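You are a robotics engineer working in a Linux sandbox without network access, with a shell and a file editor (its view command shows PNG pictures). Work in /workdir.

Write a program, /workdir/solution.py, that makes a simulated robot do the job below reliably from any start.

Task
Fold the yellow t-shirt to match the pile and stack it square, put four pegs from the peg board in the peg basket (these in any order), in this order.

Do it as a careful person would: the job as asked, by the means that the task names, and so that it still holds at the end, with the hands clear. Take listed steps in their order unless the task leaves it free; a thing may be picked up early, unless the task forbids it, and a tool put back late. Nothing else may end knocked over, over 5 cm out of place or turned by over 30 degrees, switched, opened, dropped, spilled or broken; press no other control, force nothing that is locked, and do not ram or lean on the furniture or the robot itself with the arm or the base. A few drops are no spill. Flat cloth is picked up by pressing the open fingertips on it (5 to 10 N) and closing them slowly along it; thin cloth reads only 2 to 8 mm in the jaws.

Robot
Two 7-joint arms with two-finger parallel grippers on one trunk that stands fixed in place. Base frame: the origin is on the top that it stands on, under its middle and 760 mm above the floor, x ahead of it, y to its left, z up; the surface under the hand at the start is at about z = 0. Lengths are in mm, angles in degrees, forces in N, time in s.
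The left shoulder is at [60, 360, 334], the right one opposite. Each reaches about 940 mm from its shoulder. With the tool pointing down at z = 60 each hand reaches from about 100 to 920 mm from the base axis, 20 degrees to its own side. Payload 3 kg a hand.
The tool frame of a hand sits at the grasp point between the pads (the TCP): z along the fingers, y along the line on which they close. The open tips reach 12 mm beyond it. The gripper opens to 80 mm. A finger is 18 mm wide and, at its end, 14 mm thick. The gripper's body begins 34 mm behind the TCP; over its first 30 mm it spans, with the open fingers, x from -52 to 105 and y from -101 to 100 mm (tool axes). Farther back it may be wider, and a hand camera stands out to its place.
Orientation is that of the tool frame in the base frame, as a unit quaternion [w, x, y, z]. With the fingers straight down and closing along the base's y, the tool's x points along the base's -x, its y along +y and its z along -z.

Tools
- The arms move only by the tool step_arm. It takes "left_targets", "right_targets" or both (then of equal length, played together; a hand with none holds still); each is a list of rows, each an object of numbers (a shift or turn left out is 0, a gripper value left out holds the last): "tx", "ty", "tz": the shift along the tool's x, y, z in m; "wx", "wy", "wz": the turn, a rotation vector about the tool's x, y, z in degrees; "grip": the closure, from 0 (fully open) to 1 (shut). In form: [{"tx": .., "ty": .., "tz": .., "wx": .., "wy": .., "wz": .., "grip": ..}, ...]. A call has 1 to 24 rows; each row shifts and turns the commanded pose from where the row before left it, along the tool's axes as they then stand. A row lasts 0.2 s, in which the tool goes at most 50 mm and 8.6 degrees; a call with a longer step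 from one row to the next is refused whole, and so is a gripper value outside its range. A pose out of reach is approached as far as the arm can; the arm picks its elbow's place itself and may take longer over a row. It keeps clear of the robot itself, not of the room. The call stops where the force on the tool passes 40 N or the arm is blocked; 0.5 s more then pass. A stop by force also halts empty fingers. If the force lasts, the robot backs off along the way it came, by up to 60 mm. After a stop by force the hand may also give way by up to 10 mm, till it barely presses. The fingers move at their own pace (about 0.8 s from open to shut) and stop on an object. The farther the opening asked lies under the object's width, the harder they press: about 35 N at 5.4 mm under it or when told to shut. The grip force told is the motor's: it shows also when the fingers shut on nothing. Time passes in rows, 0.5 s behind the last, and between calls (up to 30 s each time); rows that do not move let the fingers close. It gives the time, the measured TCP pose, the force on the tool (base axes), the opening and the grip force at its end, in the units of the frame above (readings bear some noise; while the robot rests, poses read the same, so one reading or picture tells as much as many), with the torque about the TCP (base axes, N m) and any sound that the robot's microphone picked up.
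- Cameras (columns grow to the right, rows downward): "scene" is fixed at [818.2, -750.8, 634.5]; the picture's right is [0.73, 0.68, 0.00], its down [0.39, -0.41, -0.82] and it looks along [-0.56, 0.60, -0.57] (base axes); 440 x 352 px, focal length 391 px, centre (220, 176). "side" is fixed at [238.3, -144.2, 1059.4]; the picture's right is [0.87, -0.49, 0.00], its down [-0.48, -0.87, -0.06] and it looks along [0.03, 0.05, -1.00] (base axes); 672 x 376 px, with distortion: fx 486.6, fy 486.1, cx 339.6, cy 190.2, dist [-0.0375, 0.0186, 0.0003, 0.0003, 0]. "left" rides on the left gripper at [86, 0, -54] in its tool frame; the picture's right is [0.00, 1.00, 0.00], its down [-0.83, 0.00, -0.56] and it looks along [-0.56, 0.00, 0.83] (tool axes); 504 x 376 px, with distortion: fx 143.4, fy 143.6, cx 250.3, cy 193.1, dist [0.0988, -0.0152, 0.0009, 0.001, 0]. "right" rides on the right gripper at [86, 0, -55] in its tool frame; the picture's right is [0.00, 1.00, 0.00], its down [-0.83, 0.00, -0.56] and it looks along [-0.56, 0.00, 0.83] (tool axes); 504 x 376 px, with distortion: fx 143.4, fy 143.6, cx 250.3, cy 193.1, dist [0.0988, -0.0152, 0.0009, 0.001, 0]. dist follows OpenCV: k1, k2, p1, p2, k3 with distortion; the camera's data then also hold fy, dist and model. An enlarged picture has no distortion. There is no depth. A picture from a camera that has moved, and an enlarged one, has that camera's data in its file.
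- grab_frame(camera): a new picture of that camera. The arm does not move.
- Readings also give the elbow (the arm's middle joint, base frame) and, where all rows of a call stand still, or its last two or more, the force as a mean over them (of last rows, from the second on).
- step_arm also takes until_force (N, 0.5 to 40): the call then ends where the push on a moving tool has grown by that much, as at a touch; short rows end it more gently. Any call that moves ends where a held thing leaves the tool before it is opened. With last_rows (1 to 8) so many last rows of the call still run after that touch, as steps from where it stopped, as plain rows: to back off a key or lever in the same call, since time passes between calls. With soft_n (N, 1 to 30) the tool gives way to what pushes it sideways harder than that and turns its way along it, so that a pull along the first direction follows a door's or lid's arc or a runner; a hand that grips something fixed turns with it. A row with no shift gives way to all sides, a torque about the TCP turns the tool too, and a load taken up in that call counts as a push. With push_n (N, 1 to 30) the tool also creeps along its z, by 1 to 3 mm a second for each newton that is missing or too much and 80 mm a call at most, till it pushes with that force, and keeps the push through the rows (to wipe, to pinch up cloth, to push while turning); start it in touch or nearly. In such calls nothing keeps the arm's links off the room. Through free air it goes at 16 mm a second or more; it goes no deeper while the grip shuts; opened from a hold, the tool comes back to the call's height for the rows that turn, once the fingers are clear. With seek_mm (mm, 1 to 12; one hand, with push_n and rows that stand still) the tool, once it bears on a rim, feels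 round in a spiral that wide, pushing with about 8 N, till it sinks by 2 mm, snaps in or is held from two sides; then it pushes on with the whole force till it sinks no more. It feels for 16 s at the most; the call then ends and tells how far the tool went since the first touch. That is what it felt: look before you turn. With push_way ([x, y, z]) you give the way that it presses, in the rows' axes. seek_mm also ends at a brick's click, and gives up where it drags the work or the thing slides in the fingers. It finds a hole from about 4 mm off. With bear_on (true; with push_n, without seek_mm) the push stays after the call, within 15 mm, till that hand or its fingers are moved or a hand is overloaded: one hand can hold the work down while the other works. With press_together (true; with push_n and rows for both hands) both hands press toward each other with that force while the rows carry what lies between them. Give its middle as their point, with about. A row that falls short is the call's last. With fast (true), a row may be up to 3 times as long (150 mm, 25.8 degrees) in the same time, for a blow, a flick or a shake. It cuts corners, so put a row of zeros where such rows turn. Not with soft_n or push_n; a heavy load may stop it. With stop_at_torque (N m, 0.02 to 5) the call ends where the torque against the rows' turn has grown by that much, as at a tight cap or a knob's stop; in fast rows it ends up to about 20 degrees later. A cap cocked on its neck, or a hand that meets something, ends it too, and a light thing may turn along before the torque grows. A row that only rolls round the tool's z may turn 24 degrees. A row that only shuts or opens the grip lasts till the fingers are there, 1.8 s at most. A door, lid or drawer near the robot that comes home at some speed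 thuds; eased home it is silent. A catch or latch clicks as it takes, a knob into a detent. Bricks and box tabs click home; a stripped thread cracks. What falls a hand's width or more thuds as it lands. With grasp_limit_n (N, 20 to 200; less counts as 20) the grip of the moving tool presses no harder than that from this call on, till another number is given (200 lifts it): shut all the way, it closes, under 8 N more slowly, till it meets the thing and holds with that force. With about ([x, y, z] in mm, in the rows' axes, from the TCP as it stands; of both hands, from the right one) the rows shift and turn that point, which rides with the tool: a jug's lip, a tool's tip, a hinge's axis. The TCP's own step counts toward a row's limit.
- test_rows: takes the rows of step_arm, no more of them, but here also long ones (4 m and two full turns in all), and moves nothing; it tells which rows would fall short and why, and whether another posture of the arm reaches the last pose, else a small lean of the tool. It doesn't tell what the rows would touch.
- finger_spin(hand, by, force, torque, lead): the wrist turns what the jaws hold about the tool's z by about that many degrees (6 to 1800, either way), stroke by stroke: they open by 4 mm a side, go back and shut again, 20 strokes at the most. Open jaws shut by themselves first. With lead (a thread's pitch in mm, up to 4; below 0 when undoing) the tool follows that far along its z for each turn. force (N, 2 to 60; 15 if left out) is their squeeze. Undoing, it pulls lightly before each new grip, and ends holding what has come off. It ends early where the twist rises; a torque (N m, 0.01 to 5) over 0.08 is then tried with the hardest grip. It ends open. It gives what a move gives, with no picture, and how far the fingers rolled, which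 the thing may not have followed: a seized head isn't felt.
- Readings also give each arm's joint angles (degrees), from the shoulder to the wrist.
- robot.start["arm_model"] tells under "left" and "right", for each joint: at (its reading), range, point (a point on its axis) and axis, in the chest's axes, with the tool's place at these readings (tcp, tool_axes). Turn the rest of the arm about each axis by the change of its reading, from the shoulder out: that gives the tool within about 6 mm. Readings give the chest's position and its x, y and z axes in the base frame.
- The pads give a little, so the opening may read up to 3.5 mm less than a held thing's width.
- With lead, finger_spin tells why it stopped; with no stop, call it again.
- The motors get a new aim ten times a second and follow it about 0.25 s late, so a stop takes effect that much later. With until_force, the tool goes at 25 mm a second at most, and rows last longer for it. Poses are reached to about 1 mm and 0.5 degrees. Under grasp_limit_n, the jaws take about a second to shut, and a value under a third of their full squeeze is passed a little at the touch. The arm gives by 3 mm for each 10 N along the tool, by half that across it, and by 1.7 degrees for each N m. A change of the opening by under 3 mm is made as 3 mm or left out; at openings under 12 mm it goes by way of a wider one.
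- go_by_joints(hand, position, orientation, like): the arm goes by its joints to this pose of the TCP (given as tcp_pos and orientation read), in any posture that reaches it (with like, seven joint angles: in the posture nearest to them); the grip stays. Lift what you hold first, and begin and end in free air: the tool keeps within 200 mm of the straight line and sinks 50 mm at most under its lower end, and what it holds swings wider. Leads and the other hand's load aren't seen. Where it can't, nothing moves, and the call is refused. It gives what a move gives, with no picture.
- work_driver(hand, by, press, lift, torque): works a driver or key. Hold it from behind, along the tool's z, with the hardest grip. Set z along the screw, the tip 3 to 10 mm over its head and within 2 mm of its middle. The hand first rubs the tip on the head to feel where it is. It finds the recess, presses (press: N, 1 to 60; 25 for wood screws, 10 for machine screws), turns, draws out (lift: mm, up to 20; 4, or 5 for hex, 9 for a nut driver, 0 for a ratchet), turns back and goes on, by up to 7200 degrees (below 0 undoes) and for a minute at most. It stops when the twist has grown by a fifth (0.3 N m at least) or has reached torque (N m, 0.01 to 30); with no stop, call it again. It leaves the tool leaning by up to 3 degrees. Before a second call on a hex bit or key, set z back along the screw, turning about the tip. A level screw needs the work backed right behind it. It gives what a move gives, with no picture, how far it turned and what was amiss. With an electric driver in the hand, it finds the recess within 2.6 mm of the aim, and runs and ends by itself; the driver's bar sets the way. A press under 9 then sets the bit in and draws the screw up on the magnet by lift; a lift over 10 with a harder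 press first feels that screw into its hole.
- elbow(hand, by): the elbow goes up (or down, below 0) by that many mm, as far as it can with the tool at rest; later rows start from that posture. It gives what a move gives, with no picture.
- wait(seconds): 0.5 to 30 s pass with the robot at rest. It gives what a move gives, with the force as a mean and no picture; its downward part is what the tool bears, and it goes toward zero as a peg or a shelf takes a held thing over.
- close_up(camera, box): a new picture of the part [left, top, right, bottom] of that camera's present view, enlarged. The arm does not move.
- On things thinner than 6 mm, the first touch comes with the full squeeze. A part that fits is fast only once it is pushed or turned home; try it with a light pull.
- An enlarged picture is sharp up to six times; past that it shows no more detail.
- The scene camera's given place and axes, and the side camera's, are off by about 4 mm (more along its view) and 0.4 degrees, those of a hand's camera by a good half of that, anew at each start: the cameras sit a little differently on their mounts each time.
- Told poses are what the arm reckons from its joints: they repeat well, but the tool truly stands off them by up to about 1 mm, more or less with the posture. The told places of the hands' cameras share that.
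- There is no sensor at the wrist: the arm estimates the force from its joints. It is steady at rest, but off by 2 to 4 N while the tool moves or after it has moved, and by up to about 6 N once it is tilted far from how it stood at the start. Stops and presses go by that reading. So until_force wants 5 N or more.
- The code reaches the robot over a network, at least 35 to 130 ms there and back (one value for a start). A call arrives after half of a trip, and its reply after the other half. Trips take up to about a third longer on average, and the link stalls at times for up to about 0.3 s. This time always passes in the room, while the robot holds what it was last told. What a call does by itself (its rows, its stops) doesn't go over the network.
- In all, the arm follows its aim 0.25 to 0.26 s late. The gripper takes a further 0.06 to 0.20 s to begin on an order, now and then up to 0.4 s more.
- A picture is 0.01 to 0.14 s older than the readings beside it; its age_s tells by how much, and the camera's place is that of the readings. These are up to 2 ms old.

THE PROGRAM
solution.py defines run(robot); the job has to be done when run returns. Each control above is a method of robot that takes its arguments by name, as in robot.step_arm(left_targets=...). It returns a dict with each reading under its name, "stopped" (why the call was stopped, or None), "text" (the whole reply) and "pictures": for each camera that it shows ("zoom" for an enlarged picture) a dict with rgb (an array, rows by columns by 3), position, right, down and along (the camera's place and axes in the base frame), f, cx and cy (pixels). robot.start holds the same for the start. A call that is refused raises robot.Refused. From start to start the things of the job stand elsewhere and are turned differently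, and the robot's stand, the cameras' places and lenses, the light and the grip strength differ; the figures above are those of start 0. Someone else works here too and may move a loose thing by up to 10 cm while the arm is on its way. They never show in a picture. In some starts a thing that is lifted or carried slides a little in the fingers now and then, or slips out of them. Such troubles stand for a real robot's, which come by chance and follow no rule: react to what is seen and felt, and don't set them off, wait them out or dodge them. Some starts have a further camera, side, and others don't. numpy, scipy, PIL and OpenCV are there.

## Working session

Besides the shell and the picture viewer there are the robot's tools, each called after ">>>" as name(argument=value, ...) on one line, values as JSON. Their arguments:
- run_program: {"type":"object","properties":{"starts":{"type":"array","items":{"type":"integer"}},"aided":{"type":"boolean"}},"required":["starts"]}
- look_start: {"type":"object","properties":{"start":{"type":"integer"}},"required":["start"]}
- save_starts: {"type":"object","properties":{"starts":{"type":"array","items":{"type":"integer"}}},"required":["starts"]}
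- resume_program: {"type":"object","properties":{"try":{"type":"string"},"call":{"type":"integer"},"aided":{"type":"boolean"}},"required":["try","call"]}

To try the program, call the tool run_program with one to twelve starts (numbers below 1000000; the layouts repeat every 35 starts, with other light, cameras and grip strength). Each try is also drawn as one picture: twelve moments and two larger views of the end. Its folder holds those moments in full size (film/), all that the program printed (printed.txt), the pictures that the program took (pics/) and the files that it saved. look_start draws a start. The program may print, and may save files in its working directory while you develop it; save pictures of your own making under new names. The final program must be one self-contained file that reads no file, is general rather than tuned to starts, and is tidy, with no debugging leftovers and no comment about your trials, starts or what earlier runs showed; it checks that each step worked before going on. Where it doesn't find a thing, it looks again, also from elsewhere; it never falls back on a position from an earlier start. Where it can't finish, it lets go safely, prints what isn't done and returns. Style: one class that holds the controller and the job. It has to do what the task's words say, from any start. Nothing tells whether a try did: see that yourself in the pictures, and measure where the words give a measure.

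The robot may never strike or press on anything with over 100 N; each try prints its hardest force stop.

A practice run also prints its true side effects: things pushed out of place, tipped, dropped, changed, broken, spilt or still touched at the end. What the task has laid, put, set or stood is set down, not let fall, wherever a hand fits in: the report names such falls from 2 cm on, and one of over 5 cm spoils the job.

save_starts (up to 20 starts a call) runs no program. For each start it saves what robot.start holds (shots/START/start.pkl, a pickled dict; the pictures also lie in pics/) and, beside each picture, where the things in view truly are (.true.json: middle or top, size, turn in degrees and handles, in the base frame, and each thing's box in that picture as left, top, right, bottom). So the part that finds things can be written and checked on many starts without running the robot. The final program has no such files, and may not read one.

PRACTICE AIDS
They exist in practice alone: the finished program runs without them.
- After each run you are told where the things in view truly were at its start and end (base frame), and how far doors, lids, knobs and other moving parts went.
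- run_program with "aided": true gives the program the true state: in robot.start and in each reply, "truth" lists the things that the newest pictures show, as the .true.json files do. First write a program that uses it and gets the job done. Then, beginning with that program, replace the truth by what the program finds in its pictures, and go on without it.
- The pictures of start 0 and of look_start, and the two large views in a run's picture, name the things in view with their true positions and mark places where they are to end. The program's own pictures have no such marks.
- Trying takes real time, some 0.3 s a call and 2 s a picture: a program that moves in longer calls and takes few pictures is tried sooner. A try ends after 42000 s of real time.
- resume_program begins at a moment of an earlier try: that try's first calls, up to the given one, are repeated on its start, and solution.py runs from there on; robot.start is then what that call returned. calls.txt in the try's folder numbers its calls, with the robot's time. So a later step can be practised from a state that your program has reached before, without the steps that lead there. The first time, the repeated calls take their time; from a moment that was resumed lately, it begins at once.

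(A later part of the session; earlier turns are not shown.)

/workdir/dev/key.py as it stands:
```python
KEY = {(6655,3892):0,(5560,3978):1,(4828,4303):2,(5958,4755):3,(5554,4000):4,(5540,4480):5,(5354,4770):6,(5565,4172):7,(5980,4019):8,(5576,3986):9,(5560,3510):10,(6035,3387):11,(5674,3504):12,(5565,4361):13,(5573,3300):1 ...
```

```bash
cd /workdir; cat src/b_move.py; cat build.py; cat dev/v15.py
```

```text
class Job:
    """The controller of the two arms, and the job that they do. A step that fails raises RuntimeError."""

    def __init__(self, robot):
        self.robot = robot
        self.pose, self.yaw, self.lean = {}, {}, {}
        self.shut = dict.fromkeys(HANDS, False)
        self.read(robot.start)
        self.edge = self.things = self.room = self.lane = self.red = self.leaf = self.basket = None
        self.mid = self.toe = 0.0
        self.ends, self.newer, self.hem_lays, self.turned = None, 0, 0, False
        self.shunned, self.missed = [], []

    # Moving the arms

    def read(self, reply):
        self.reading = reply
        for hand in HANDS:
            frame = Rotation.from_quat(np.roll(reply[hand + '_orientation'], -1)).as_matrix()
            self.pose[hand] = np.array(reply[hand + '_tcp_pos'], float), frame
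            self.lean[hand] = unit(frame[:2, 2]) * np.degrees(np.arccos(np.clip(-frame[2, 2], -1, 1)))
            closing = frame[:, 1] @ attitude(0, self.lean[hand])
            self.yaw[hand] = wrap(angle([closing[1], closing[0]]), -SIDE[hand] * 90)

    def tcp(self, hand):
        return self.pose[hand][0]

    def opening(self, hand):
        return self.reading[hand + '_gripper_width']

    def holds(self, hand):
        return self.shut[hand] and self.opening(hand) > 0.5 and self.reading[hand + '_grip_force'] > 2

    def play(self, tracks, **options):
        """Runs rows of (position, tool axes, opening) for each hand. Tells whether a wanted touch ended them."""
        for first in range(0, max(map(len, tracks.values())), 24):
            call, goals = dict(options), {}
            for hand, track in tracks.items():
                pos, frame = self.pose[hand]
                rows = call[hand + '_targets'] = []
                for next_pos, next_frame, gap in track[first:first + 24]:
                    shift = (next_pos - pos) @ frame / 1000
                    turn = Rotation.from_matrix(frame.T @ next_frame).as_rotvec(degrees=True)
                    if norm(shift) > 0.049 or norm(turn) > 8.4:
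                        call['fast'] = True
                    rows.append(dict(zip(('tx', 'ty', 'tz', 'wx', 'wy', 'wz'), np.r_[shift, turn].round(7).tolist())))
                    if gap is not None:
                        rows[-1]['grip'], self.shut[hand] = 1 - gap / 80, gap < 2
                    pos, frame = next_pos, next_frame
                goals[hand] = pos
            try:
                self.read(self.robot.step_arm(**call))
            except self.robot.Refused as refusal:
                raise RuntimeError(refusal) from None
            self.note('step', {k: v for k, v in call.items() if 'targets' not in k}, len(rows), goals)
            stopped = self.reading['stopped']
            if stopped and 'as was asked' in stopped:
                return True
            if stopped:
                raise RuntimeError(stopped)
            if 'push_n' not in options and any(norm(self.tcp(hand) - goals[hand]) > 15 for hand in tracks):
                raise RuntimeError('an arm fell short of its goal')
        return False

    def go(self, *legs, **options):
        """Runs straight legs, each {hand: dict(pos, yaw, lean, gap), 'speed': mm/s, 'rows': the fewest rows}."""
        tracks = {hand: [] for hand in HANDS if any(hand in leg for leg in legs)}
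        now = {hand: np.r_[self.tcp(hand), self.yaw[hand], self.lean[hand]] for hand in tracks}
        for leg in legs:
            goals, rows = dict(now), leg.get('rows', 1)
            for hand in tracks:
                goal = leg.get(hand, {})
                if 'pos' in goal:
                    lean = reachable(hand, goal['pos'], goal.get('lean', (0, 0)))
                    goals[hand] = np.r_[goal['pos'], goal.get('yaw', now[hand][3]), lean]
                step = goals[hand] - now[hand]
                rows = max(rows, int(np.ceil(max(norm(step[:3]) / (0.2 * leg.get('speed', 450)), norm(step[3:]) / 17))))
            for hand, track in tracks.items():
                for row in np.linspace(now[hand], goals[hand], rows + 1)[1:]:
                    lean = reachable(hand, row[:3], row[4:]) if (goals[hand] != now[hand]).any() else row[4:]
                    track.append((row[:3], attitude(row[3], lean), leg.get(hand, {}).get('gap')))
            now = goals
        return self.play(tracks, **options)

    def shifted(self, hands, by, speed):
        return dict({hand: dict(pos=self.tcp(hand) + by, lean=self.lean[hand]) for hand in hands}, speed=speed)

    def set_jaws(self, hands, gap):
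        self.go({hand: dict(gap=gap) for hand in hands})

    def repose(self, hand, pos, yaw, lean=(0, 0), gap=None):
        """Goes to a pose by the joints, ending with the elbow upright."""
        bearing = angle(pos[:2] - SHOULDER[hand])
        like = np.array([-SIDE[hand] * bearing, 15, 0, 125, 0, 50, SIDE[hand] * (yaw - bearing)])
        turn = np.roll(Rotation.from_matrix(attitude(yaw, reachable(hand, pos, lean))).as_quat(), 1)
        try:
            self.read(self.robot.go_by_joints(hand=hand, position=np.asarray(pos, float).tolist(),
                                              orientation=turn.tolist(), like=like.tolist()))
            self.note('step', 'joints', hand, {hand: pos})
        except self.robot.Refused:
            self.note('refused', hand, pos)
            return
        if gap is not None and abs(self.opening(hand) - gap) > 3:
            self.set_jaws([hand], gap)

    def travel(self, *legs, twist=75):
        """Moves empty hands through free air, and mends the posture of an arm that has twisted on the way."""
        goals = {hand: legs[-1][hand] for hand in HANDS if hand in legs[-1]}
        try:
            self.go(*legs)
        except RuntimeError:
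            if self.reading['stopped']:
                raise
        for _ in range(2):
            for hand, goal in goals.items():
                joints = self.reading[hand + '_joint angles']
                if norm(self.tcp(hand) - goal['pos']) > 15 or abs(joints[2]) > twist or abs(joints[4]) > 75:
                    self.repose(hand, **goal)
            if all(norm(self.tcp(hand) - goal['pos']) <= 15 for hand, goal in goals.items()):
                return
        raise RuntimeError('a hand cannot get to its place')

    @staticmethod
    def above(hand, spot, z=140):
        """A place over a spot, moved away from the hand's shoulder where the arm would be cramped."""
        least = SHOULDER[hand][0] + np.sqrt(max(335 ** 2 - (spot[1] - SHOULDER[hand][1]) ** 2, 0))
        return np.array([np.clip(least, spot[0], spot[0] + 80), spot[1], z])

    @staticmethod
    def parked(hand):
        return dict(pos=np.array([400, SIDE[hand] * 400, 340]), yaw=-SIDE[hand] * 80, gap=40)

    def clear(self, **goals):
        """Lifts the hands off the work and takes them to their goals; a hand without a goal is parked."""
        goals = {hand: goals.get(hand, self.parked(hand)) for hand in HANDS}
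        if all(norm(self.tcp(hand) - goal['pos']) < 10 for hand, goal in goals.items()):
            return
        low, legs = [hand for hand in HANDS if self.tcp(hand)[2] < 135], []
        if low:
            legs = [self.shifted(low, (0, 0, 35), 200), {h: dict(pos=self.above(h, self.tcp(h), 180)) for h in low}]
        if self.tcp('left')[1] - self.tcp('right')[1] < 140 or self.tcp('right')[1] > 0:
            apart = {h: np.clip(self.tcp(h) * (1, SIDE[h], 1), (290, 170, 280), (500, 900, 900)) for h in HANDS}
            legs.append({hand: dict(pos=pos * (1, SIDE[hand], 1)) for hand, pos in apart.items()})
        self.travel(*legs, goals)

    # Looking

    def photo(self, hand, points):
        """An enlarged picture of the part of a hand camera's view that holds the points, without the fingers."""
        pos, frame = self.pose[hand]
        camera = dict(self.robot.start['pictures'][hand], position=pos + frame @ (86, 0, -54.5), right=frame[:, 1],
                      down=frame @ (-0.827, 0, -0.562), along=frame @ (-0.562, 0, 0.827))
        pixels = project(camera, points)
        low = np.clip(np.nanmin(pixels, 0), 2, (440, 160))
        high = np.clip(np.nanmax(pixels, 0), low + 40, (502, 230))
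        reply = self.robot.close_up(camera=hand, box=np.r_[low, high].astype(int).tolist())
        self.saw(reply)
        return reply['pictures']['zoom']

    def overhead(self, middle, z, half_x, half_y):
        """A picture taken straight above a place by the left hand, with the right hand out of the way."""
        self.clear(left=dict(pos=at(np.subtract(middle, (20, 10)), z), yaw=-90, lean=(0, 15), gap=40))
        return self.photo('left', box(middle, half_x, half_y))

    def map_things(self, things):
        """Notes what stands on the table besides the shirt, the room round it, and the free lane in the middle."""
        self.things = np.any([*parts(things & (X > 150) & (X < self.edge - 12), 400), np.zeros_like(things)], 0)
        self.room = CELL * (ndi.distance_transform_edt(~self.things) - ndi.distance_transform_edt(self.things))
        sides = Y[self.things & (X > 350)]
        self.lane = sides[sides < self.mid].max(initial=-300), sides[sides > self.mid].min(initial=300)
        self.mid = np.clip(np.mean(self.lane), -100, 100)

    def survey(self):
        """Finds the table's far edge and the things round the crumpled shirt."""
        for middle in (360, 0), (420, -60), (400, 80):
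            image, seen = flatten(self.overhead(middle, 560, 300, 480), 5)
            warm, blue, yellow, red = tones(image, seen)
            heap = find_cloth(yellow, red)
            if heap is not None:
                rest = grow(warm | blue, 2, -2) & ~grow(heap, 22)
                rim = rest & (abs(Y) < 100) & (X > 480)
                if area(rim) > 800:
                    self.edge = np.median(X[rim])
                    self.map_things(rest)
                    self.note('edge', self.edge, 'lane', *self.lane)
                    self.keep('survey', image=image, mask=self.things)
                    return
        raise RuntimeError('the shirt and the edge of the table are not found')

    def look(self, z=6):
        """The shirt's outline on the table. Also notes its print, and where the other things stand now."""
        for middle, width in ((360, self.mid), 320), ((360, self.mid), 520), ((400, 220), 420), ((400, -160), 420):
            pic = self.overhead(middle, 560, 300, width)
            image, seen = flatten(pic, z)
            warm, blue, yellow, red = tones(image, seen)
            cloth = find_cloth(yellow & (X < self.edge + 30), red)
            if cloth is not None and (width > 400 or seen[grow(cloth, 6)].all()):
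                self.map_things(np.where(seen & ~grow(cloth, 12), grow(warm | blue, -2, 2), self.things))
                self.red = grow(cloth, -4) & red
                self.leaf = grow(cloth, -6) & grow(self.red, 30) & (image[..., 1] > image[..., 0])
                self.show(pic, image, cloth)
                return cloth
        raise RuntimeError('the shirt is not found')

    def find_pile(self):
        """Middle and direction of the folded shirts."""
        near = np.array([390.0, 320.0])
        for shift in (0, 0), (0, 0), (60, -90), (40, 90):
            pic = self.overhead(near + shift, 480, 230, 230)
            image, seen = flatten(pic, PILE_TOP - 4)
            piles = parts(grow(tones(image, seen)[1] & (X < self.edge), 2, -6, 4), 15000)
            if piles:
                pile = min(piles, key=lambda part: norm(GRID[part].mean(0) - near))
                near, way, size = rectangle(pile, 0, 44)
                self.note('pile', near, way, size, self.thing('folded blue'))
                self.keep('pile', pic, image, pile)
                if seen[grow(pile, 6)].all() and abs(size - PILE_SIZE + 18).max() < 25:
                    return near - 3 * heading(way), way
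        raise RuntimeError('the pile is not found')

"""build.py final | dev [variants.py]"""
import sys, re
src = open('/workdir/src/a_geo.py').read() + '\n\n' + ''.join(open(f'/workdir/src/{n}.py').read() for n in ('b_move', 'c_cloth', 'd_pegs'))
if sys.argv[1] == 'final':
    src = re.sub(r"^ *self\.(note|keep|saw|show|blame|zoom|spy|peek|portrait)\(.*\n", '', src, flags=re.M)
    src = re.sub(r" or VARY\('once', False\)", '', src)
    src = re.sub(r"VARY\('\w+', ([^()]+)\)", r'\1', src)
    out = sys.argv[2] if len(sys.argv) > 2 else '/workdir/solution.py'
else:
    src = src.replace('class Job:', open('/workdir/dev/hooks.py').read() + open('/workdir/dev/key.py').read() + '\nclass Job(Debug):')
    src = src[:src.index('def run(robot):')] + open(sys.argv[2]).read() + '''
def run(robot):
    st = KEY.get((round(robot.start['left_tcp_pos'][0]*10), round(robot.start['right_tcp_pos'][0]*10)))
    CHOICE.update(variant(st)); j = Job(robot); j.note('variant', st, CHOICE)
    try: main(j)
    except Exception:
        j.note(traceback.format_exc()); print('crash')
'''
    out = '/workdir/solution.py'
compile(src, 'solution.py', 'exec'); open(out, 'w').write(src); print(len(src.split('\n')), 'lines')
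def variant(st):
    H={'a':{},'b':dict(hu=78),'c':dict(hd=26),'d':dict(hd=12,hg=50)}
    P={'a':{},'b':dict(pd=10,pg=54),'c':dict(pd=26,pg=36),'d':dict(pd=22,pg=60,pu=74)}
    k={1:'aa',3:'bb',15:'cc',18:'dd',24:'ab',25:'bc',28:'cd',30:'da',32:'ac',34:'bd',9:'aa',2:'db'}.get(st,'aa')
    return dict(**H[k[0]],**P[k[1]],once=True,attempts=1,looks=6,size=50,out=45)
def main(j):
    try: j.fold_shirt()
    except RuntimeError: j.blame()
    j.note('END')
    if time.time()-j.t0<3300: print('pegs',j.basket_pegs())
    j.clear()
```

```bash
cd /workdir; cat src/c_cloth.py
```

```text
    # Handling cloth

    def crowding(self, pos, yaw, lean):
        """How deep the gripper's body would dip into a thing as high as the basket, beside the shirt."""
        body = pos + BODY @ attitude(yaw, lean).T
        return np.max((RIM + 6 - body[:, 2]) * (sample(self.room, body[:, :2]) < 15), initial=0)

    def pinch(self, spots, gap, z=22, twist=75):
        """Pinches up the cloth at {hand: (spot, yaw)}."""
        leans = {}
        for hand, (spot, yaw) in spots.items():
            tilts = [reachable(hand, at(spot, z), tilt * heading(yaw), heading(yaw)) for tilt in (0, -8, 8, -14, 14)]
            leans[hand] = min(tilts, key=lambda lean: self.crowding(at(spot, 16), yaw, lean) + 0.2 * norm(lean))
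        tight = any(sample(self.room, spot) < 50 or self.crowding(at(spot, 16), yaw, leans[hand]) > 0
                    for hand, (spot, yaw) in spots.items())

        def down_to(height, speed):
            return dict({h: dict(pos=at(spots[h][0], height), lean=leans[h]) for h in spots}, speed=speed)

        def over(aside):
            return {hand: dict(pos=self.above(hand, spot + (0, aside.get(hand, 0))), yaw=yaw, lean=leans[hand], gap=gap)
                    for hand, (spot, yaw) in spots.items()}

        legs = [over({})]
        if len(spots) == 2:
            left, right = (spots[hand][0][1] for hand in HANDS)
            lacking, share = 260 - (left - right), np.clip(0.5 - (left + right) / 400, 0, 1)
            if lacking > 0:
                legs = [over(dict(left=share * lacking, right=(share - 1) * lacking)), dict(over({}), speed=220)]
        self.travel(*legs, twist=twist)
        if tight:
            self.go(down_to(72, 250))
            if self.go(down_to(z, 25), until_force=5) and max(self.tcp(hand)[2] for hand in spots) > z + 22:
                raise RuntimeError('something is in the way of a hand')
        else:
            self.go(down_to(z + 26, 250), down_to(z, 80))
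        empty = list(spots)
        for wider in 0, 8, 14:
            if wider:
                self.note('MISSED', empty)
                self.set_jaws(empty, gap + wider)
            with contextlib.suppress(RuntimeError):
                self.play({hand: [(*self.pose[hand], g) for g in 4 * [gap + wider] + [0]] for hand in empty}, push_n=7)
                weak = [hand for hand in empty if self.holds(hand) and self.reading[hand + '_grip_force'] < 7.5]
                if weak:
                    self.note('WEAK', weak)
                    self.go(*({hand: dict(gap=g) for hand in weak} for g in (1.6, 0)))
            empty = [hand for hand in spots if not self.holds(hand)]
            if not empty:
                return
        raise RuntimeError('the cloth is not caught')

    def check_hold(self, hands=HANDS):
        if not all(map(self.holds, hands)):
            raise RuntimeError('the cloth has slipped')

    def line(self, middle, direction, length, z, lean=(0, 0), **more):
        """A leg that puts the hands at the ends of a level line, the left hand at the end that it points to."""
        return dict({hand: dict(pos=at(middle + SIDE[hand] * length / 2 * heading(direction), z), lean=lean,
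                                yaw=direction - 90 - SIDE[hand] * (90 - self.toe)) for hand in HANDS}, **more)

    def span(self):
        """Middle, direction and length of the line between the hands."""
        left, right = self.tcp('left')[:2], self.tcp('right')[:2]
        return (left + right) / 2, wrap(angle(left - right), 90), norm(left - right)

    def hoist(self, left, right, gap, goal, turn_to):
        """Pinches the shirt at two spots and lifts it until it hangs free, with the hands' middle over goal."""
        direction = wrap(angle(left - right), 90)
        self.toe = 52 if norm(left - right) > 250 and max(left[0], right[0]) < 235 else 0
        self.shunned += [left, right]
        self.pinch(dict(left=(left, direction - 180 + self.toe), right=(right, direction - self.toe)), gap)
        middle, direction, length = self.span()
        middle[0] = np.clip(240, middle[0], middle[0] + 60)
        self.go(*(self.line(middle + (goal - middle) * t * t, direction + (turn_to - direction) * t, length,
                            120 + 365 * t, speed=400 if t else 300) for t in np.linspace(0, 1, 4)))
        self.check_hold()
        self.shunned = []

    def stretch(self, most):
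        """Draws the hands apart until the cloth between them is taut; gives a length that just keeps it so."""
        middle, direction, length = self.span()
        if length > most - 8:
            return min(length, most + 8)
        taut = self.go(self.line(middle, direction, most, self.tcp('left')[2], speed=25), until_force=5)
        self.check_hold()
        return self.span()[2] - (30 if taut else 0)

    def put_down(self, gap):
        self.ends = [self.tcp(hand)[:2] for hand in HANDS]
        self.set_jaws(HANDS, gap)

    def trail(self, hand):
        """Lays what one hand holds along the middle of the lane."""
        up = dict(pos=self.above(hand, self.tcp(hand), max(self.tcp(hand)[2], 470)))
        self.go({hand: up, 'speed': 300}, {OTHER[hand]: self.parked(OTHER[hand])},
                {hand: dict(pos=at((260, self.mid), 440), yaw=-SIDE[hand] * 90), 'speed': 300},
                {hand: dict(pos=at((self.edge - 90, self.mid), 60)), 'speed': 250})
        self.set_jaws([hand], 36)

    def recover(self):
        """After a failed step, puts down whatever cloth the hands still hold."""
        self.ends, self.hem_lays, self.turned = None, 0, False
        held = [hand for hand in HANDS if self.holds(hand) and self.tcp(hand)[2] > 110]
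        try:
            if len(held) == 1:
                self.trail(*held)
            elif held:
                middle, length = np.array([380, self.mid]), min(self.span()[2], 300)
                self.go(self.line(middle - (80, 0), 90, length, max(self.tcp('left')[2], 300), speed=300),
                        self.line(middle + (80, 0), 90, length, 70, speed=250))
        finally:
            self.set_jaws(HANDS, 36)

    # Opening the shirt out

    def usable(self, spots):
        """Which spots the hands can get at and have not just failed at."""
        spots = np.asarray(spots)
        fine = (sample(self.room, spots) > 16) & (spots[..., 0] > 140) & (spots[..., 0] < self.edge - 8)
        return np.all([fine, *(norm(spots - spot, axis=-1) > 35 for spot in self.shunned)], 0)

    def extremities(self, cloth):
        """Two spots to spread the shirt by: what hung lowest and what was taken last, else the two farthest out."""
        tips = [(inward(cloth, tip, 16), 150 * bluntness) for tip, bluntness in corners(cloth)]
        tips = [tip for tip in tips if self.usable(tip[0])]
        if self.ends and len(tips) > 1:
            across = heading(angle(self.ends[0] - self.ends[1]) + 90)
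            lowest = max(tips, key=lambda tip: abs((tip[0] - self.ends[0]) @ across) - tip[1])[0]
            for end in self.ends[self.newer], self.ends[1 - self.newer]:
                taken = min(tips, key=lambda tip: norm(tip[0] - end) + tip[1])[0]
                if 160 < norm(taken - lowest) < 480:
                    return lowest, taken
        ring = np.array([inward(cloth, point, 17) for point in outline(cloth)[::3]])
        ring = ring[self.usable(ring)]
        if len(ring):
            reach = norm(ring - GRID[cloth].mean(0), axis=1)
            first = ring[reach.argmax()]
            partners = abs(norm(ring - first, axis=1) - 300) < 138
            if partners.any():
                return first, ring[(reach * partners).argmax()]
        return None

    def spread(self, first, second):
        """Holds the shirt up taut by two spots and lays it down away from the robot."""
        lengthwise = abs(first[1] - second[1]) < 0.3 * norm(first - second)
        swap = (first[0] > second[0]) == (first[1] + second[1] > 0) if lengthwise else first[1] < second[1]
        self.hoist(*((second, first) if swap else (first, second)), 36, (240, self.mid / 2), 90)
        length = min(self.stretch(480), 462)
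        near, high = np.interp(length, (300, 490), (150, 200)), np.interp(length, (300, 490), (430, 340))
        far, low = self.edge - 45, np.interp(length, (300, 360), (35, 70))
        self.go(self.line((near, self.mid / 2), 90, length, high + 40, speed=250),
                self.line((near + 15, self.mid / 2), 90, length, high, speed=250),
                self.line((far - 50, self.mid), 90, length, low + 60, speed=280),
                self.line((far, self.mid), 90, min(length, max(np.ptp(self.lane) - 50, 300)), low, speed=200))
        self.put_down(36)
        self.newer, self.hem_lays, self.turned = int(swap), 0, False

    def toss(self, cloth):
        """Takes the shirt by one spot and trails it along the lane, so that it falls in a new way."""
        depth = np.minimum(CELL * ndi.distance_transform_edt(cloth), 25) + np.minimum(self.room, 120) / 4
        spot = GRID[cloth][(depth[cloth] + 50 * self.usable(GRID[cloth])).argmax()]
        hand = 'left' if spot[1] > -120 else 'right'
        self.shunned.append(spot)
        self.clear()
        self.pinch({hand: (spot, -SIDE[hand] * 90)}, 40, z=26)
        self.trail(hand)
        self.ends, self.hem_lays, self.turned, self.shunned = None, 0, False, []

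    def turn(self, left, right):
        """Lays the hem down along the lane, so that the hands can take it the other way round."""
        direction = 0 if self.mid < 0 else 180
        middle, onward = np.array([390, self.mid]), heading(direction + 90)
        self.hoist(left, right, 30, middle - 60 * onward, direction)
        length = self.span()[2]
        self.go(*(self.line(middle + way * onward, direction, length, z, speed=speed)
                  for way, z, speed in ((-110, 330, 300), (40, 105, 250), (100, 28, 200))))
        self.put_down(30)
        self.turned = True

    def lay_by_hem(self, left, right):
        """Draws the shirt in over the table's edge by its hem, to lie where its sleeves have most room."""
        def fit(place):
            shape = (near, place[0]) + np.r_[SHIRT, SHIRT * (1, -1)] @ axes(place[1])
            return np.minimum(sample(self.room, shape), 50).sum() - 0.1 * abs(place[0]) - abs(place[1])

        near = max(self.edge - 412, 175)
        y, way = max(itertools.product(range(-45, 46, 5), range(-10, 11, 2)), key=fit)
        self.note('lay at', near, y, way)

        def line(ahead, z, speed):
            return self.line((near, y) + ahead * heading(way), way + 90, length, z, speed=speed)

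        self.hoist(left, right, 30, (near, y) + 360 * heading(way), way + 90)
        length = self.stretch(292)
        hang = 420 + VARY('drag', 50)
        self.go(line(hang + 15, 470, 250), line(hang, 390, 200), line(55, 80, 250), line(0, 26, 150))
        self.put_down(30)
        self.hem_lays, self.turned = self.hem_lays + 1, False

    def flat(self, cloth, shape):
        """Whether the outline is that of a smooth shirt; a little more is allowed after each laying."""
        slack = np.clip(self.hem_lays - 1, 0, 2)
        return (285 - 6 * slack < shape['width'] < 335 and 395 - 6 * slack < shape['length'] < 445
                and shape['misfit'] < 4.8 + slack and abs(shape['skew']) < 22 + 7 * slack
                and area(cloth) > 118000 - 3000 * slack)

    def find_hem(self, cloth):
        """The corners that most likely end the hem, the way into the shirt, and the shirt's pattern if it is flat."""
        found = []
        for unlike, p, q, way in straight_ends(cloth):
            middle = (p + q) / 2
            if unlike > 0.42:
                continue
            shape = pattern(cloth, middle, way) if ((GRID[cloth] - middle) @ heading(way)).max() > 335 else None
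            parallel = self.ends and abs(wrap(angle(p - q) - angle(self.ends[0] - self.ends[1]), 0, 180)) < 25
            from_hands = abs((middle - np.mean(self.ends, 0)) @ heading(way)) if parallel else np.nan
            self.note('pair', p, q, 'unlike %.2f' % unlike, from_hands, shape)
            if self.turned:
                if from_hands < 60:
                    found.append((unlike, p, q, way, None))
            elif shape and self.flat(cloth, shape):
                found.append((unlike - 1, p, q, way, shape))
            elif self.hem_lays < 4:
                if shape and shape['length'] > 345 and shape['width'] < 335 and shape['misfit'] < 7:
                    found.append((unlike + shape['misfit'] / 25 - 0.35, p, q, way, None))
                elif from_hands > 130 and not (shape and shape['width'] > 345):
                    found.append((unlike, p, q, way, None))
        if self.turned and not found:
            ring = outline(cloth)
            p, q = (ring[norm(ring - end, axis=1).argmin()] for end in self.ends)
            found.append((0, p, q, angle(p - q) + 90, None))
        return min(found, key=lambda hem: hem[0])[1:] if found else None

    def face_up(self, cloth, way):
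        """Whether the front is up at the hem: the print shows, and not upside down on a part folded back."""
        if np.ptp(GRID[cloth] @ heading(way)) > 370:
            return area(self.red) > 800
        back = area(self.leaf) > 12 and (GRID[self.leaf].mean(0) - GRID[self.red].mean(0)) @ heading(way) < 0
        return area(self.red) > 1400 and not back

    def shake(self, cloth, hem):
        """Takes one step toward a flat shirt, by its hem where that is known and can be got at."""
        if hem:
            left, right = (inward(cloth, corner, 14) for corner in hem[:2])
            if self.turned:
                swap = norm(left - self.ends[0]) < norm(right - self.ends[0])
            else:
                swap = (heading(angle(left - right) - 90) @ heading(hem[2]) < 0) != self.face_up(cloth, hem[2])
            left, right = (right, left) if swap else (left, right)
            if self.usable([left, right]).all():
                self.keep('hem', marks=[left, right], ends=self.ends)
                if self.turned or abs(wrap(angle(left - right) - 90)) < 108:
                    return self.lay_by_hem(left, right)
                return self.turn(right, left)
        spots = self.extremities(cloth)
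        self.keep('spread', marks=spots or (), ends=self.ends)
        return self.spread(*spots) if spots and len(self.shunned) < 6 else self.toss(cloth)

    def open_out(self):
        """Works the shirt until it lies flat, face down, collar away from the robot; gives outline and pattern."""
        for _ in range(VARY('looks', 18)):
            cloth = self.look()
            hem = self.find_hem(cloth)
            self.note('look', 'red', area(self.red), 'leaf', area(self.leaf), 'hem', hem)
            if hem and hem[3] and area(self.red) < 500 and abs(wrap(hem[2])) < 22 and self.hem_lays:
                return cloth, hem[3]
            try:
                self.shake(cloth, hem)
            except RuntimeError:
                self.blame()
                self.recover()
        raise RuntimeError('the shirt does not come open')

    # Folding and stacking

    def turn_over(self, goals, lean, draws):
        """Carries what the hands hold through an arc to {hand: goal}, lets go, and draws each on and up off it."""
        starts = {hand: self.tcp(hand)[:2] for hand in goals}
        runs = {hand: goals[hand][:2] - start for hand, start in starts.items()}

        def arc(t):
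            return dict({hand: dict(pos=at(starts[hand] + run * (1 - np.cos(t)) / 2,
                                           18 + (goals[hand][2] - 18) * t / np.pi + VARY('arc', 0.41) * norm(run) * np.sin(t)),
                                    lean=lean * min(t / 2, 1)) for hand, run in runs.items()}, speed=160)

        self.go(*map(arc, np.radians([30, 60, 90])))
        self.check_hold(goals)
        self.peek('mid', goals, max(map(norm, runs.values())) > 300)
        self.go(*map(arc, np.radians([125, 155, 180])))
        self.set_jaws(goals, 16)
        self.go(dict({hand: dict(pos=goals[hand] + at(draws[hand][0] * unit(run), draws[hand][1]), lean=lean)
                      for hand, run in runs.items()}, speed=100))

    def fold_side(self, hand, cloth, hem, way):
        """Folds in the side toward that hand, which takes the sleeve while the other takes the hem's corner."""
        along, out = heading(way), SIDE[hand] * heading(way + 90)
        for attempt in range(4):
            ring = outline(cloth)
            u, v = (ring - hem) @ out, (ring - hem) @ along
            beyond = u > FOLD + 26
            if not beyond.any():
                return cloth
            beyond &= sample(self.room, ring) > 12 + 14 * attempt
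            spots, low, high = {}, beyond & (v < 200), beyond & (v >= 200)
            if high.any():
                spots[hand] = inward(cloth, ring[high][(u + 0.3 * v)[high].argmax()], 16), way - SIDE[hand] * 90
            if low.any():
                corner = ring[low][(u - 0.5 * v)[low].argmax()] + 16 * along - 7 * out
                if all(norm(corner - spot) > 250 for spot, _ in spots.values()):
                    spots[OTHER[hand]] = corner, way + SIDE[hand] * 180
            if not spots:
                break
            self.keep('flip', marks=[spot for spot, _ in spots.values()])
            slack, drop = {hand: VARY('slack', 32), OTHER[hand]: 22}, {hand: VARY('drop', 40), OTHER[hand]: 30}
            goals = {h: at(spot - max(2 * ((spot - hem) @ out - FOLD) - slack[h], 24) * out, drop[h])
                     for h, (spot, _) in spots.items()}
            try:
                if len(spots) == 1:
                    self.clear()
                self.pinch(spots, 30)
                self.turn_over(goals, 20 * out, {hand: (VARY('off', 18), 16), OTHER[hand]: (32, 5)})
            except RuntimeError:
                self.blame()
                self.set_jaws(HANDS, 30)
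            cloth = self.look(12)
        if ((outline(cloth) - hem) @ out).max() > FOLD + 30:
            raise RuntimeError('a side does not stay folded in')
        return cloth

    def take_near_end(self, cloth, way, length, side, inset, gap, z):
        """Pinches folded cloth of about that length at both corners of its near end. Gives its far end and axis."""
        middle, way, size = rectangle(cloth, way, 12)
        v, u = axes(way) @ (outline(cloth) - middle).T
        sticking_out = max(abs(u).max() - size[1] / 2, abs(v).max() - size[0] / 2 - 8)
        self.note('shape', middle, way, size, 'out', sticking_out)
        self.keep('strip' if length > 300 else 'packet')
        if abs(size - (length, PILE_SIZE[1])).max() > VARY('size', 26) or sticking_out > VARY('out', 20):
            raise RuntimeError('the folded shirt is out of shape')
        spots = {}
        for hand in HANDS:
            end = np.median(v[(abs(u - SIDE[hand] * side) < 10) & (v < 0)])
            spots[hand] = middle + (end + inset, SIDE[hand] * side) @ axes(way), way - SIDE[hand] * 90
        self.note('spots', spots)
        self.pinch(spots, gap, z, twist=45)
        return middle + np.percentile(v[(abs(u) < 70) & (v > 0)], 70) * heading(way), way

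    def fold_in_half(self, cloth, way):
        """Folds the hem up onto the shoulders."""
        top, way = self.take_near_end(cloth, way, 416, VARY('hu', 67), VARY('hd', 14), VARY('hg', 36), 26)
        goals = {hand: at(self.tcp(hand), VARY('hz', 50)) for hand in HANDS}
        for goal in goals.values():
            goal[:2] += 2 * ((top - goal[:2]) @ heading(way) - VARY('half', 218)) * heading(way)
        self.turn_over(goals, np.zeros(2), dict.fromkeys(HANDS, (18, 16)))

    def lift_packet(self, cloth, way):
        """Takes the folded shirt by its fold and lifts it until it hangs free."""
        _, way = self.take_near_end(cloth, way, 210, VARY('pu', 67), VARY('pd', 18), VARY('pg', 44), 36)
        (middle, direction, length), self.toe = self.span(), 0
        self.go(self.line(middle + 15 * heading(way), direction, length, 110, speed=150),
                self.line(middle + 70 * heading(way), direction, length, PILE_TOP + HANG + 25, speed=200))
        self.check_hold()
        self.zoom('hang', [*self.span()[0], 170], 170)
        self.peek('held', HANDS, True)

    def lay_on_pile(self, pile, way):
        """Sets the hanging shirt's collar on the pile's near edge, and lays the rest out toward the far edge."""
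        along, length = heading(way), self.span()[2]
        near, land, end = pile - PILE_SIZE[0] / 2 * along, VARY('land', 0), VARY('end', 214)

        def line(ahead, height, lean=0.0, **more):
            return self.line(near + ahead * along, way + 90, length, PILE_TOP + height, -lean * along, **more)

        def cramped(lean):
            poses = line(land - 12, HANG + 14, lean)
            return any(strain(hand, pose['pos'], pose['lean']) > 0 or norm(
                (pose['pos'] + BODY @ attitude(pose['yaw'], pose['lean']).T)[:, :2] - SHOULDER['left'], axis=1).min() < 100
                       for hand, pose in poses.items())

        lean = next((lean for lean in range(0, 45, 5) if not cramped(lean)), 45)
        far_lean = max(norm(reachable(hand, pose['pos'])) for hand, pose in line(end, 30).items())
        low = VARY('low', 32) + 1.2 * max(far_lean - 12, 0)
        self.note('lean', lean, far_lean, 'low', low)
        self.go(line(90, HANG + 25, lean / 2, speed=220), line(land - 12, HANG + 14, lean, speed=120),
                line(land - 12, HANG + 14, lean, rows=2))
        self.check_hold()
        self.zoom('over', [*pile, 150], 190)
        self.go(line(land + HANG / 2, HANG / 2 + 5, lean / 3, speed=130), line(end - 12, low + 12, speed=130),
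                line(end, low, speed=80))
        self.zoom('down', [*pile, 90], 150)
        self.set_jaws(HANDS, VARY('loose', 22))
        self.go(self.shifted(HANDS, at(VARY('draw', 6) * along, 45), 120), line(150, 230, speed=300))

    def stack_faults(self, pile, way):
        """By how many mm the stacked shirt misses being neat: 0 where it is."""
        pic = self.overhead(pile, 480, 230, 230)
        image, seen = flatten(pic, PILE_TOP + 16)
        _, blue, yellow, red = tones(image, seen)
        cloth = find_cloth(yellow, red)
        self.keep('stack', pic, image, cloth)
        if cloth is None:
            return np.inf
        cloth = grow(cloth, -2)
        middle, direction, size = rectangle(cloth, way, 15)
        shape = middle + np.array(box((0, 0), *size / 2))[:, :2] @ axes(direction)
        edges = abs(abs((shape - pile) @ axes(way).T) - PILE_SIZE / 2).max()
        sticking_out = (abs((outline(cloth) - middle) @ axes(direction).T) - size / 2).max()
        self.note('stack', (middle - pile) @ axes(way).T, direction - way, size, 'edges', edges, 'out', sticking_out, 'red', area(cloth & red), (GRID[cloth & red].mean(0) - middle) @ axes(direction).T)
        self.portrait(pile, way)
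        if area(cloth & red) < 800 or area(grow(blue, -4) & ~grow(cloth, 26) & (X < self.edge)) > 600:
            return np.inf
        return max(edges - 22, abs(size - PILE_SIZE).max() - 22, sticking_out - 14, 0)

    def take_back(self, pile, way):
        """Takes the stacked shirt off the pile by its top layer and lays it in the lane again."""
        spot = pile + 50 * heading(way)
        self.clear(left=dict(pos=at(spot, 200), yaw=way - 90, gap=30))
        self.go(dict(left=dict(pos=at(spot, PILE_TOP + 62)), speed=150))
        self.play(dict(left=[(*self.pose['left'], gap) for gap in 10 * [30] + [0]]), push_n=5)
        self.check_hold(['left'])
        self.trail('left')

    def fold_shirt(self):
        """Folds and stacks the shirt, and begins anew if it comes out untidy. Tells whether it is neat."""
        self.survey()
        for left_over in range(VARY('attempts', 4))[::-1]:
            try:
                cloth, shape = self.open_out()
                for hand in 'left', 'right', 'left':
                    cloth = self.fold_side(hand, cloth, shape['hem'], shape['way'])
                self.fold_in_half(cloth, shape['way'])
                pile = self.find_pile()
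                self.lift_packet(self.look(22), shape['way'])
                self.lay_on_pile(*pile)
                faults = self.stack_faults(*pile)
                if not faults or not left_over or VARY('once', False):
                    return not faults
                self.take_back(*pile)
            except RuntimeError:
                self.blame()
            self.recover()
        return False
```

```bash
cd /workdir; cat src/d_pegs.py; cat mo2.py; cat tmp/mm.py; ls dev; ls tries 2>/dev/null | tail -30
```

```text
    # The pegs

    def view_pegs(self, over):
        """A picture taken by the right hand with its camera over a place."""
        self.clear(right=dict(pos=at(over + (-40, 70), 330), yaw=90, lean=(0, -20), gap=34))
        return self.photo('right', box(over - (130, 0), 270, 250))

    def free_table(self, grid):
        """The cells of a plan where a peg could lie outside the basket."""
        outside = (abs((grid - self.basket[0]) @ axes(self.basket[1]).T) > BASKET_HALF + 13).any(2)
        return outside & (grid[..., 0] < self.edge - 20)

    def locate_basket(self, near):
        """Finds the basket from right above it; gives that picture."""
        for shift in (0, 0), (0, 0), (0, 0), (-60, 100), (0, -100), (-120, 0):
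            pic = self.view_pegs(near + shift)
            found = find_basket(pic, near + shift, 150, np.arange(0, 180, 4), self.edge)
            self.note('basket', found, self.thing('peg basket'))
            if found and norm(found[0] - near - shift) < 35:
                self.basket = found
                return pic
            near = found[0] if found else near
        raise RuntimeError('the basket is not found')

    def loose_pegs(self, pic, thorough):
        """The pegs outside the basket, looked for in that picture and, if thorough, from other places."""
        for over in None, (400, -330), (430, -130), (430, -500):
            middle = self.basket[0] - (130, 0) if over is None else np.array(over) - (100, 0)
            pic = pic if over is None else self.view_pegs(np.array(over))
            grid = patch(middle, 250, CELL)
            pegs = find_pegs(pic, grid, self.free_table(grid), np.arange(0, 180, 5))
            self.note('pegs', pegs)
            self.keep('pegs', pic)
            pegs = [peg for peg in pegs if len(self.failures(peg[1])) < 6]
            if pegs or not thorough:
                return pegs
        return []

    def failures(self, middle):
        """The hands that have failed at a peg there."""
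        return [hand for hand, spot in self.missed if norm(spot - middle) < 20]

    def easiest(self, pegs):
        """The peg to take next, and the others."""
        def trouble(i):
            score, middle, direction = pegs[i]
            crowded = finger_room(middle, direction, 34, pegs[:i] + pegs[i + 1:]) < 2
            return 2 * (score < 0.5) + len(self.failures(middle)) + crowded, -norm(middle - SHOULDER['right'])

        first = min(range(len(pegs)), key=trouble)
        return pegs[first][1:], pegs[:first] + pegs[first + 1:]

    def plan_grasp(self, middle, direction, others, hands):
        """The best way to take a peg: hand, spot, yaw, lean, opening, and whether it suits the basket as it is held."""
        plans = []
        for hand, flip, skew, offset in itertools.product(hands, (0, 180), (0, -25, 25, -45, 45), (0, -14, 14, -26, 26)):
            yaw = wrap(direction + flip + skew, -SIDE[hand] * 90)
            pos = at(middle + offset * heading(direction), 25)
            gap = 34 + 0.6 * abs(skew)
            risk = 50 * self.failures(middle).count(hand) + 70 * (finger_room(pos[:2], yaw, gap, others) < 2)
            for pitch, roll in itertools.product(range(-35, 36, 5), (0, -9, 9)):
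                lean = (pitch, roll) @ axes(yaw)
                body = pos + BODY @ attitude(yaw, lean).T
                over_basket = (abs((body[:, :2] - self.basket[0]) @ axes(self.basket[1]).T) < BASKET_HALF + 12).all(1)
                faults = (strain(hand, pos, lean), (32 + 22 * over_basket - body[:, 2]).max(),
                          95 - norm(body[:, :2] - SHOULDER['right'], axis=1).min(),
                          abs(wrap(yaw - angle(middle - SHOULDER[hand]))) - 150, abs(yaw + SIDE[hand] * 90) - 150)
                direct = hand == 'right' and pitch == 0 and abs(offset) < 20 and not skew
                cost = (10 * np.maximum(faults, 0).sum() + 30 * (not direct) + risk + abs(roll)
                        + (abs(pitch) + abs(offset) + 2 * abs(skew)) / 3 + abs(yaw + SIDE[hand] * 90) / 30)
                plans.append((cost, hand, pos[:2], yaw, lean, gap, direct))
        self.note('plan', *min(plans, key=lambda plan: plan[0]))
        return min(plans, key=lambda plan: plan[0])[1:]

    def take_peg(self, middle, direction, others):
        """Looks at a peg from close by, grips it and lifts it; gives the plan by which it was taken."""
        hand, spot, yaw, lean, gap, _ = self.plan_grasp(middle, direction, others, HANDS)
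        trial = hand, middle
        try:
            aside = dict(right=dict(pos=np.array([560, -470, 480]), yaw=80)) if hand == 'left' else {}
            if aside:
                self.clear(**aside)
            self.clear(**aside, **{hand: dict(pos=self.above(hand, spot, 135), yaw=yaw, lean=lean, gap=gap)})
            pic, grid = self.photo(hand, box(middle, 110, 110)), patch(middle, 110, 1.0)
            pegs = find_pegs(pic, grid, self.free_table(grid), direction + np.arange(-21, 22, 3))
            self.note('close', pegs, self.nearest_peg(middle))
            self.keep('close', pic)
            pegs = [peg[1:] for peg in pegs if (abs((peg[1] - middle) @ axes(direction).T) < (45, 20)).all()]
            if not pegs:
                trial = None, middle
                raise RuntimeError('the peg is not where it was seen')
            hand, spot, yaw, lean, gap, _ = plan = self.plan_grasp(*pegs[0], others, [hand])
            self.travel({hand: dict(pos=self.above(hand, spot, 135), yaw=yaw, lean=lean, gap=gap)})
            self.go(*({hand: dict(pos=at(spot, z), lean=lean), 'speed': speed} for z, speed in ((70, 200), (44, 70))))
            if self.go({hand: dict(pos=at(spot, 14), lean=lean), 'speed': 12}, until_force=5):
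                if self.tcp(hand)[2] > 42:
                    raise RuntimeError('a finger has landed on something')
                self.go(self.shifted([hand], (0, 0, 1), 50))
            self.set_jaws([hand], 0)
            if not 9 < self.opening(hand) < 21:
                raise RuntimeError('the peg is not in the jaws')
        except RuntimeError:
            self.missed.append(trial)
            raise
        self.go(self.shifted([hand], (0, 0, 50), 150))
        return plan

    def set_down(self, hand, spot, yaw, lean, start, floor):
        """Lowers the held peg until it touches, and lets go of it."""
        self.go({hand: dict(pos=at(spot, 90), yaw=yaw, lean=lean), 'speed': 250},
                {hand: dict(pos=at(spot, start), lean=lean), 'speed': 100})
        if self.opening(hand) < 5:
            raise RuntimeError('the peg has slipped')
        self.go({hand: dict(pos=at(spot, floor + 10), lean=lean), 'speed': 20}, until_force=5)
        self.note('set down', self.tcp(hand))
        self.go(self.shifted([hand], (0, 0, 1), 50), {hand: dict(gap=26)})
        self.go(self.shifted([hand], (0, 0, 60), 150))

    def put_in_basket(self, count):
        """Lays the held peg in the basket: two side by side, then two across them."""
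        def slot():
            way = self.basket[1] + 90 * (count % 4 > 1)
            spot = self.basket[0] + (20 if count % 2 else -20) * heading(way + 90)
            return spot, wrap(way, 60, 180)

        spot, yaw = slot()
        self.go(dict(right=dict(pos=self.above('right', self.tcp('right'), 95)), speed=250),
                dict(right=dict(pos=at(self.basket[0], 120), yaw=yaw), speed=300))
        pic = self.photo('right', box(self.basket[0], 200, 200))
        found = find_basket(pic, self.basket[0], 20, self.basket[1] + np.arange(-8, 9, 2), self.edge)
        self.note('recheck', found, self.thing('peg basket'))
        self.keep('recheck', pic)
        if found and norm(found[0] - self.basket[0]) < 14:
            self.basket = found
        else:
            self.go(dict(right=dict(pos=at(self.basket[0] + (-40, 70), 330), yaw=90, lean=(0, -20)), speed=300))
            found = find_basket(self.photo('right', box(self.basket[0], 250, 250)), self.basket[0], 130,
                                np.arange(0, 180, 4), self.edge)
            if not found:
                raise RuntimeError('the basket is not where it was seen')
            self.basket = found
        self.set_down('right', *slot(), (0, 0), 66, 5)

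    def open_spot(self):
        """A bare place on the table that both hands reach with ease."""
        cost = norm(GRID - (400, -40), axis=2) + 20 * np.maximum(75 - self.room, 0) + 1e4 * (X > self.edge - 70)
        return GRID.reshape(-1, 2)[cost.argmin()]

    def drop_peg(self):
        """After a failed step, sets down a peg that is still held."""
        for hand in HANDS:
            if self.holds(hand) and self.tcp(hand)[2] > 60:
                self.go(self.shifted([hand], (0, 0, max(95 - self.tcp(hand)[2], 1)), 150))
                self.set_down(hand, self.open_spot(), self.yaw[hand], self.lean[hand], 45, 0)
            elif self.shut[hand]:
                self.set_jaws([hand], 26)

    def basket_pegs(self):
        """Puts the pegs in the basket, first moving into the open those that lie too near the arm. Gives the count."""
        image, seen = flatten(self.overhead((360, -100), 560, 300, 480), 5)
        warm, blue, *_ = tones(image, seen)
        self.map_things(grow(warm | blue, 2, -4, 2))
        right_side = GRID[self.things & (Y < -190) & (X > 400)]
        near = right_side.mean(0) if len(right_side) else np.array([450.0, -330.0])
        count, moved = 0, []
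        for _ in range(24):
            try:
                pegs, moved = moved or self.loose_pegs(self.locate_basket(near), count < 4), []
                near = self.basket[0]
                if not pegs or count >= 4 and pegs[0][0] < 0.5:
                    break
                peg, others = self.easiest(pegs)
                hand, spot, yaw, lean, _, direct = self.take_peg(*peg, others)
                if direct:
                    self.put_in_basket(count)
                    count += 1
                else:
                    place = self.open_spot()
                    self.set_down(hand, place, yaw, lean, 40, 0)
                    self.missed = [miss for miss in self.missed if norm(miss[1] - place) > 50]
                    moved = [(1, place + peg[0] - spot, peg[1])]
            except RuntimeError:
                self.blame()
                self.drop_peg()
        return count

    def run(self):
        """Does the two steps in their order and leaves the hands clear; prints what is not done."""
        try:
            if not self.fold_shirt():
                print('Not done: the shirt does not lie neatly on the pile.')
        except RuntimeError as trouble:
            print(f'Not done: the shirt is not stacked ({trouble}).')
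        try:
            count = self.basket_pegs() if self.edge else 0
            if count < 4:
                print(f'Not done: only {count} of the four pegs were set down in the basket.')
        except RuntimeError as trouble:
            print(f'Not done: the pegs are not all in the basket ({trouble}).')
        try:
            self.clear()
        except RuntimeError as trouble:
            print(f'Not done: the hands are not parked ({trouble}).')


def run(robot):
    Job(robot).run()
import sys,glob,cv2,numpy as np,os
# usage: mo2.py run scale pattern starts...   one row a start
run,sc,pat=sys.argv[1],float(sys.argv[2]),sys.argv[3].split(','); rows=[]
for s in sys.argv[4:]:
    ims=[]
    for f in sorted(glob.glob(f'runs/{run}_start{s}/[0-9]*.jpg')):
        n=os.path.basename(f)[:-4]
        if not any(n[3:].startswith(p) for p in pat): continue
        im=cv2.imread(f); im=cv2.resize(im,None,fx=sc*320/im.shape[0],fy=sc*320/im.shape[0],interpolation=cv2.INTER_AREA); cv2.putText(im,f'{s} {n}',(3,12),0,.45,(0,255,0),1); ims.append(im)
    if ims: rows.append(np.hstack(ims))
w=max(r.shape[1] for r in rows)
cv2.imwrite('tmp/o.jpg',np.vstack([cv2.copyMakeBorder(r,0,0,0,w-r.shape[1],0) for r in rows]))
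import sys,cv2,numpy as np
W=int(sys.argv[1]); n=int(sys.argv[2]); fs=sys.argv[3:]
ims=[]
for f in fs:
    im=cv2.imread(f); H=int(W*0.75)
    s=min(W/im.shape[1],H/im.shape[0]); im=cv2.resize(im,None,fx=s,fy=s,interpolation=cv2.INTER_AREA)
    c=np.zeros((H,W,3),np.uint8); c[:im.shape[0],:im.shape[1]]=im[:H,:W]
    cv2.putText(c,f.split('start')[-1][:-4],(3,14),0,0.5,(255,255,255),1); ims.append(c)
while len(ims)%n: ims.append(np.zeros_like(ims[0]))
cv2.imwrite('tmp/o.jpg',np.vstack([np.hstack(ims[i:i+n]) for i in range(0,len(ims),n)]))
core.py
core_old.py
dbg.py
e1.py
e2.py
e3.py
e4.py
e5.py
e6.py
e7.py
e8.py
fake.py
hooks.py
key.py
kin.py
lib0.py
tv.py
v13.py
v14.py
v15.py
v_pegs.py
view.py
```

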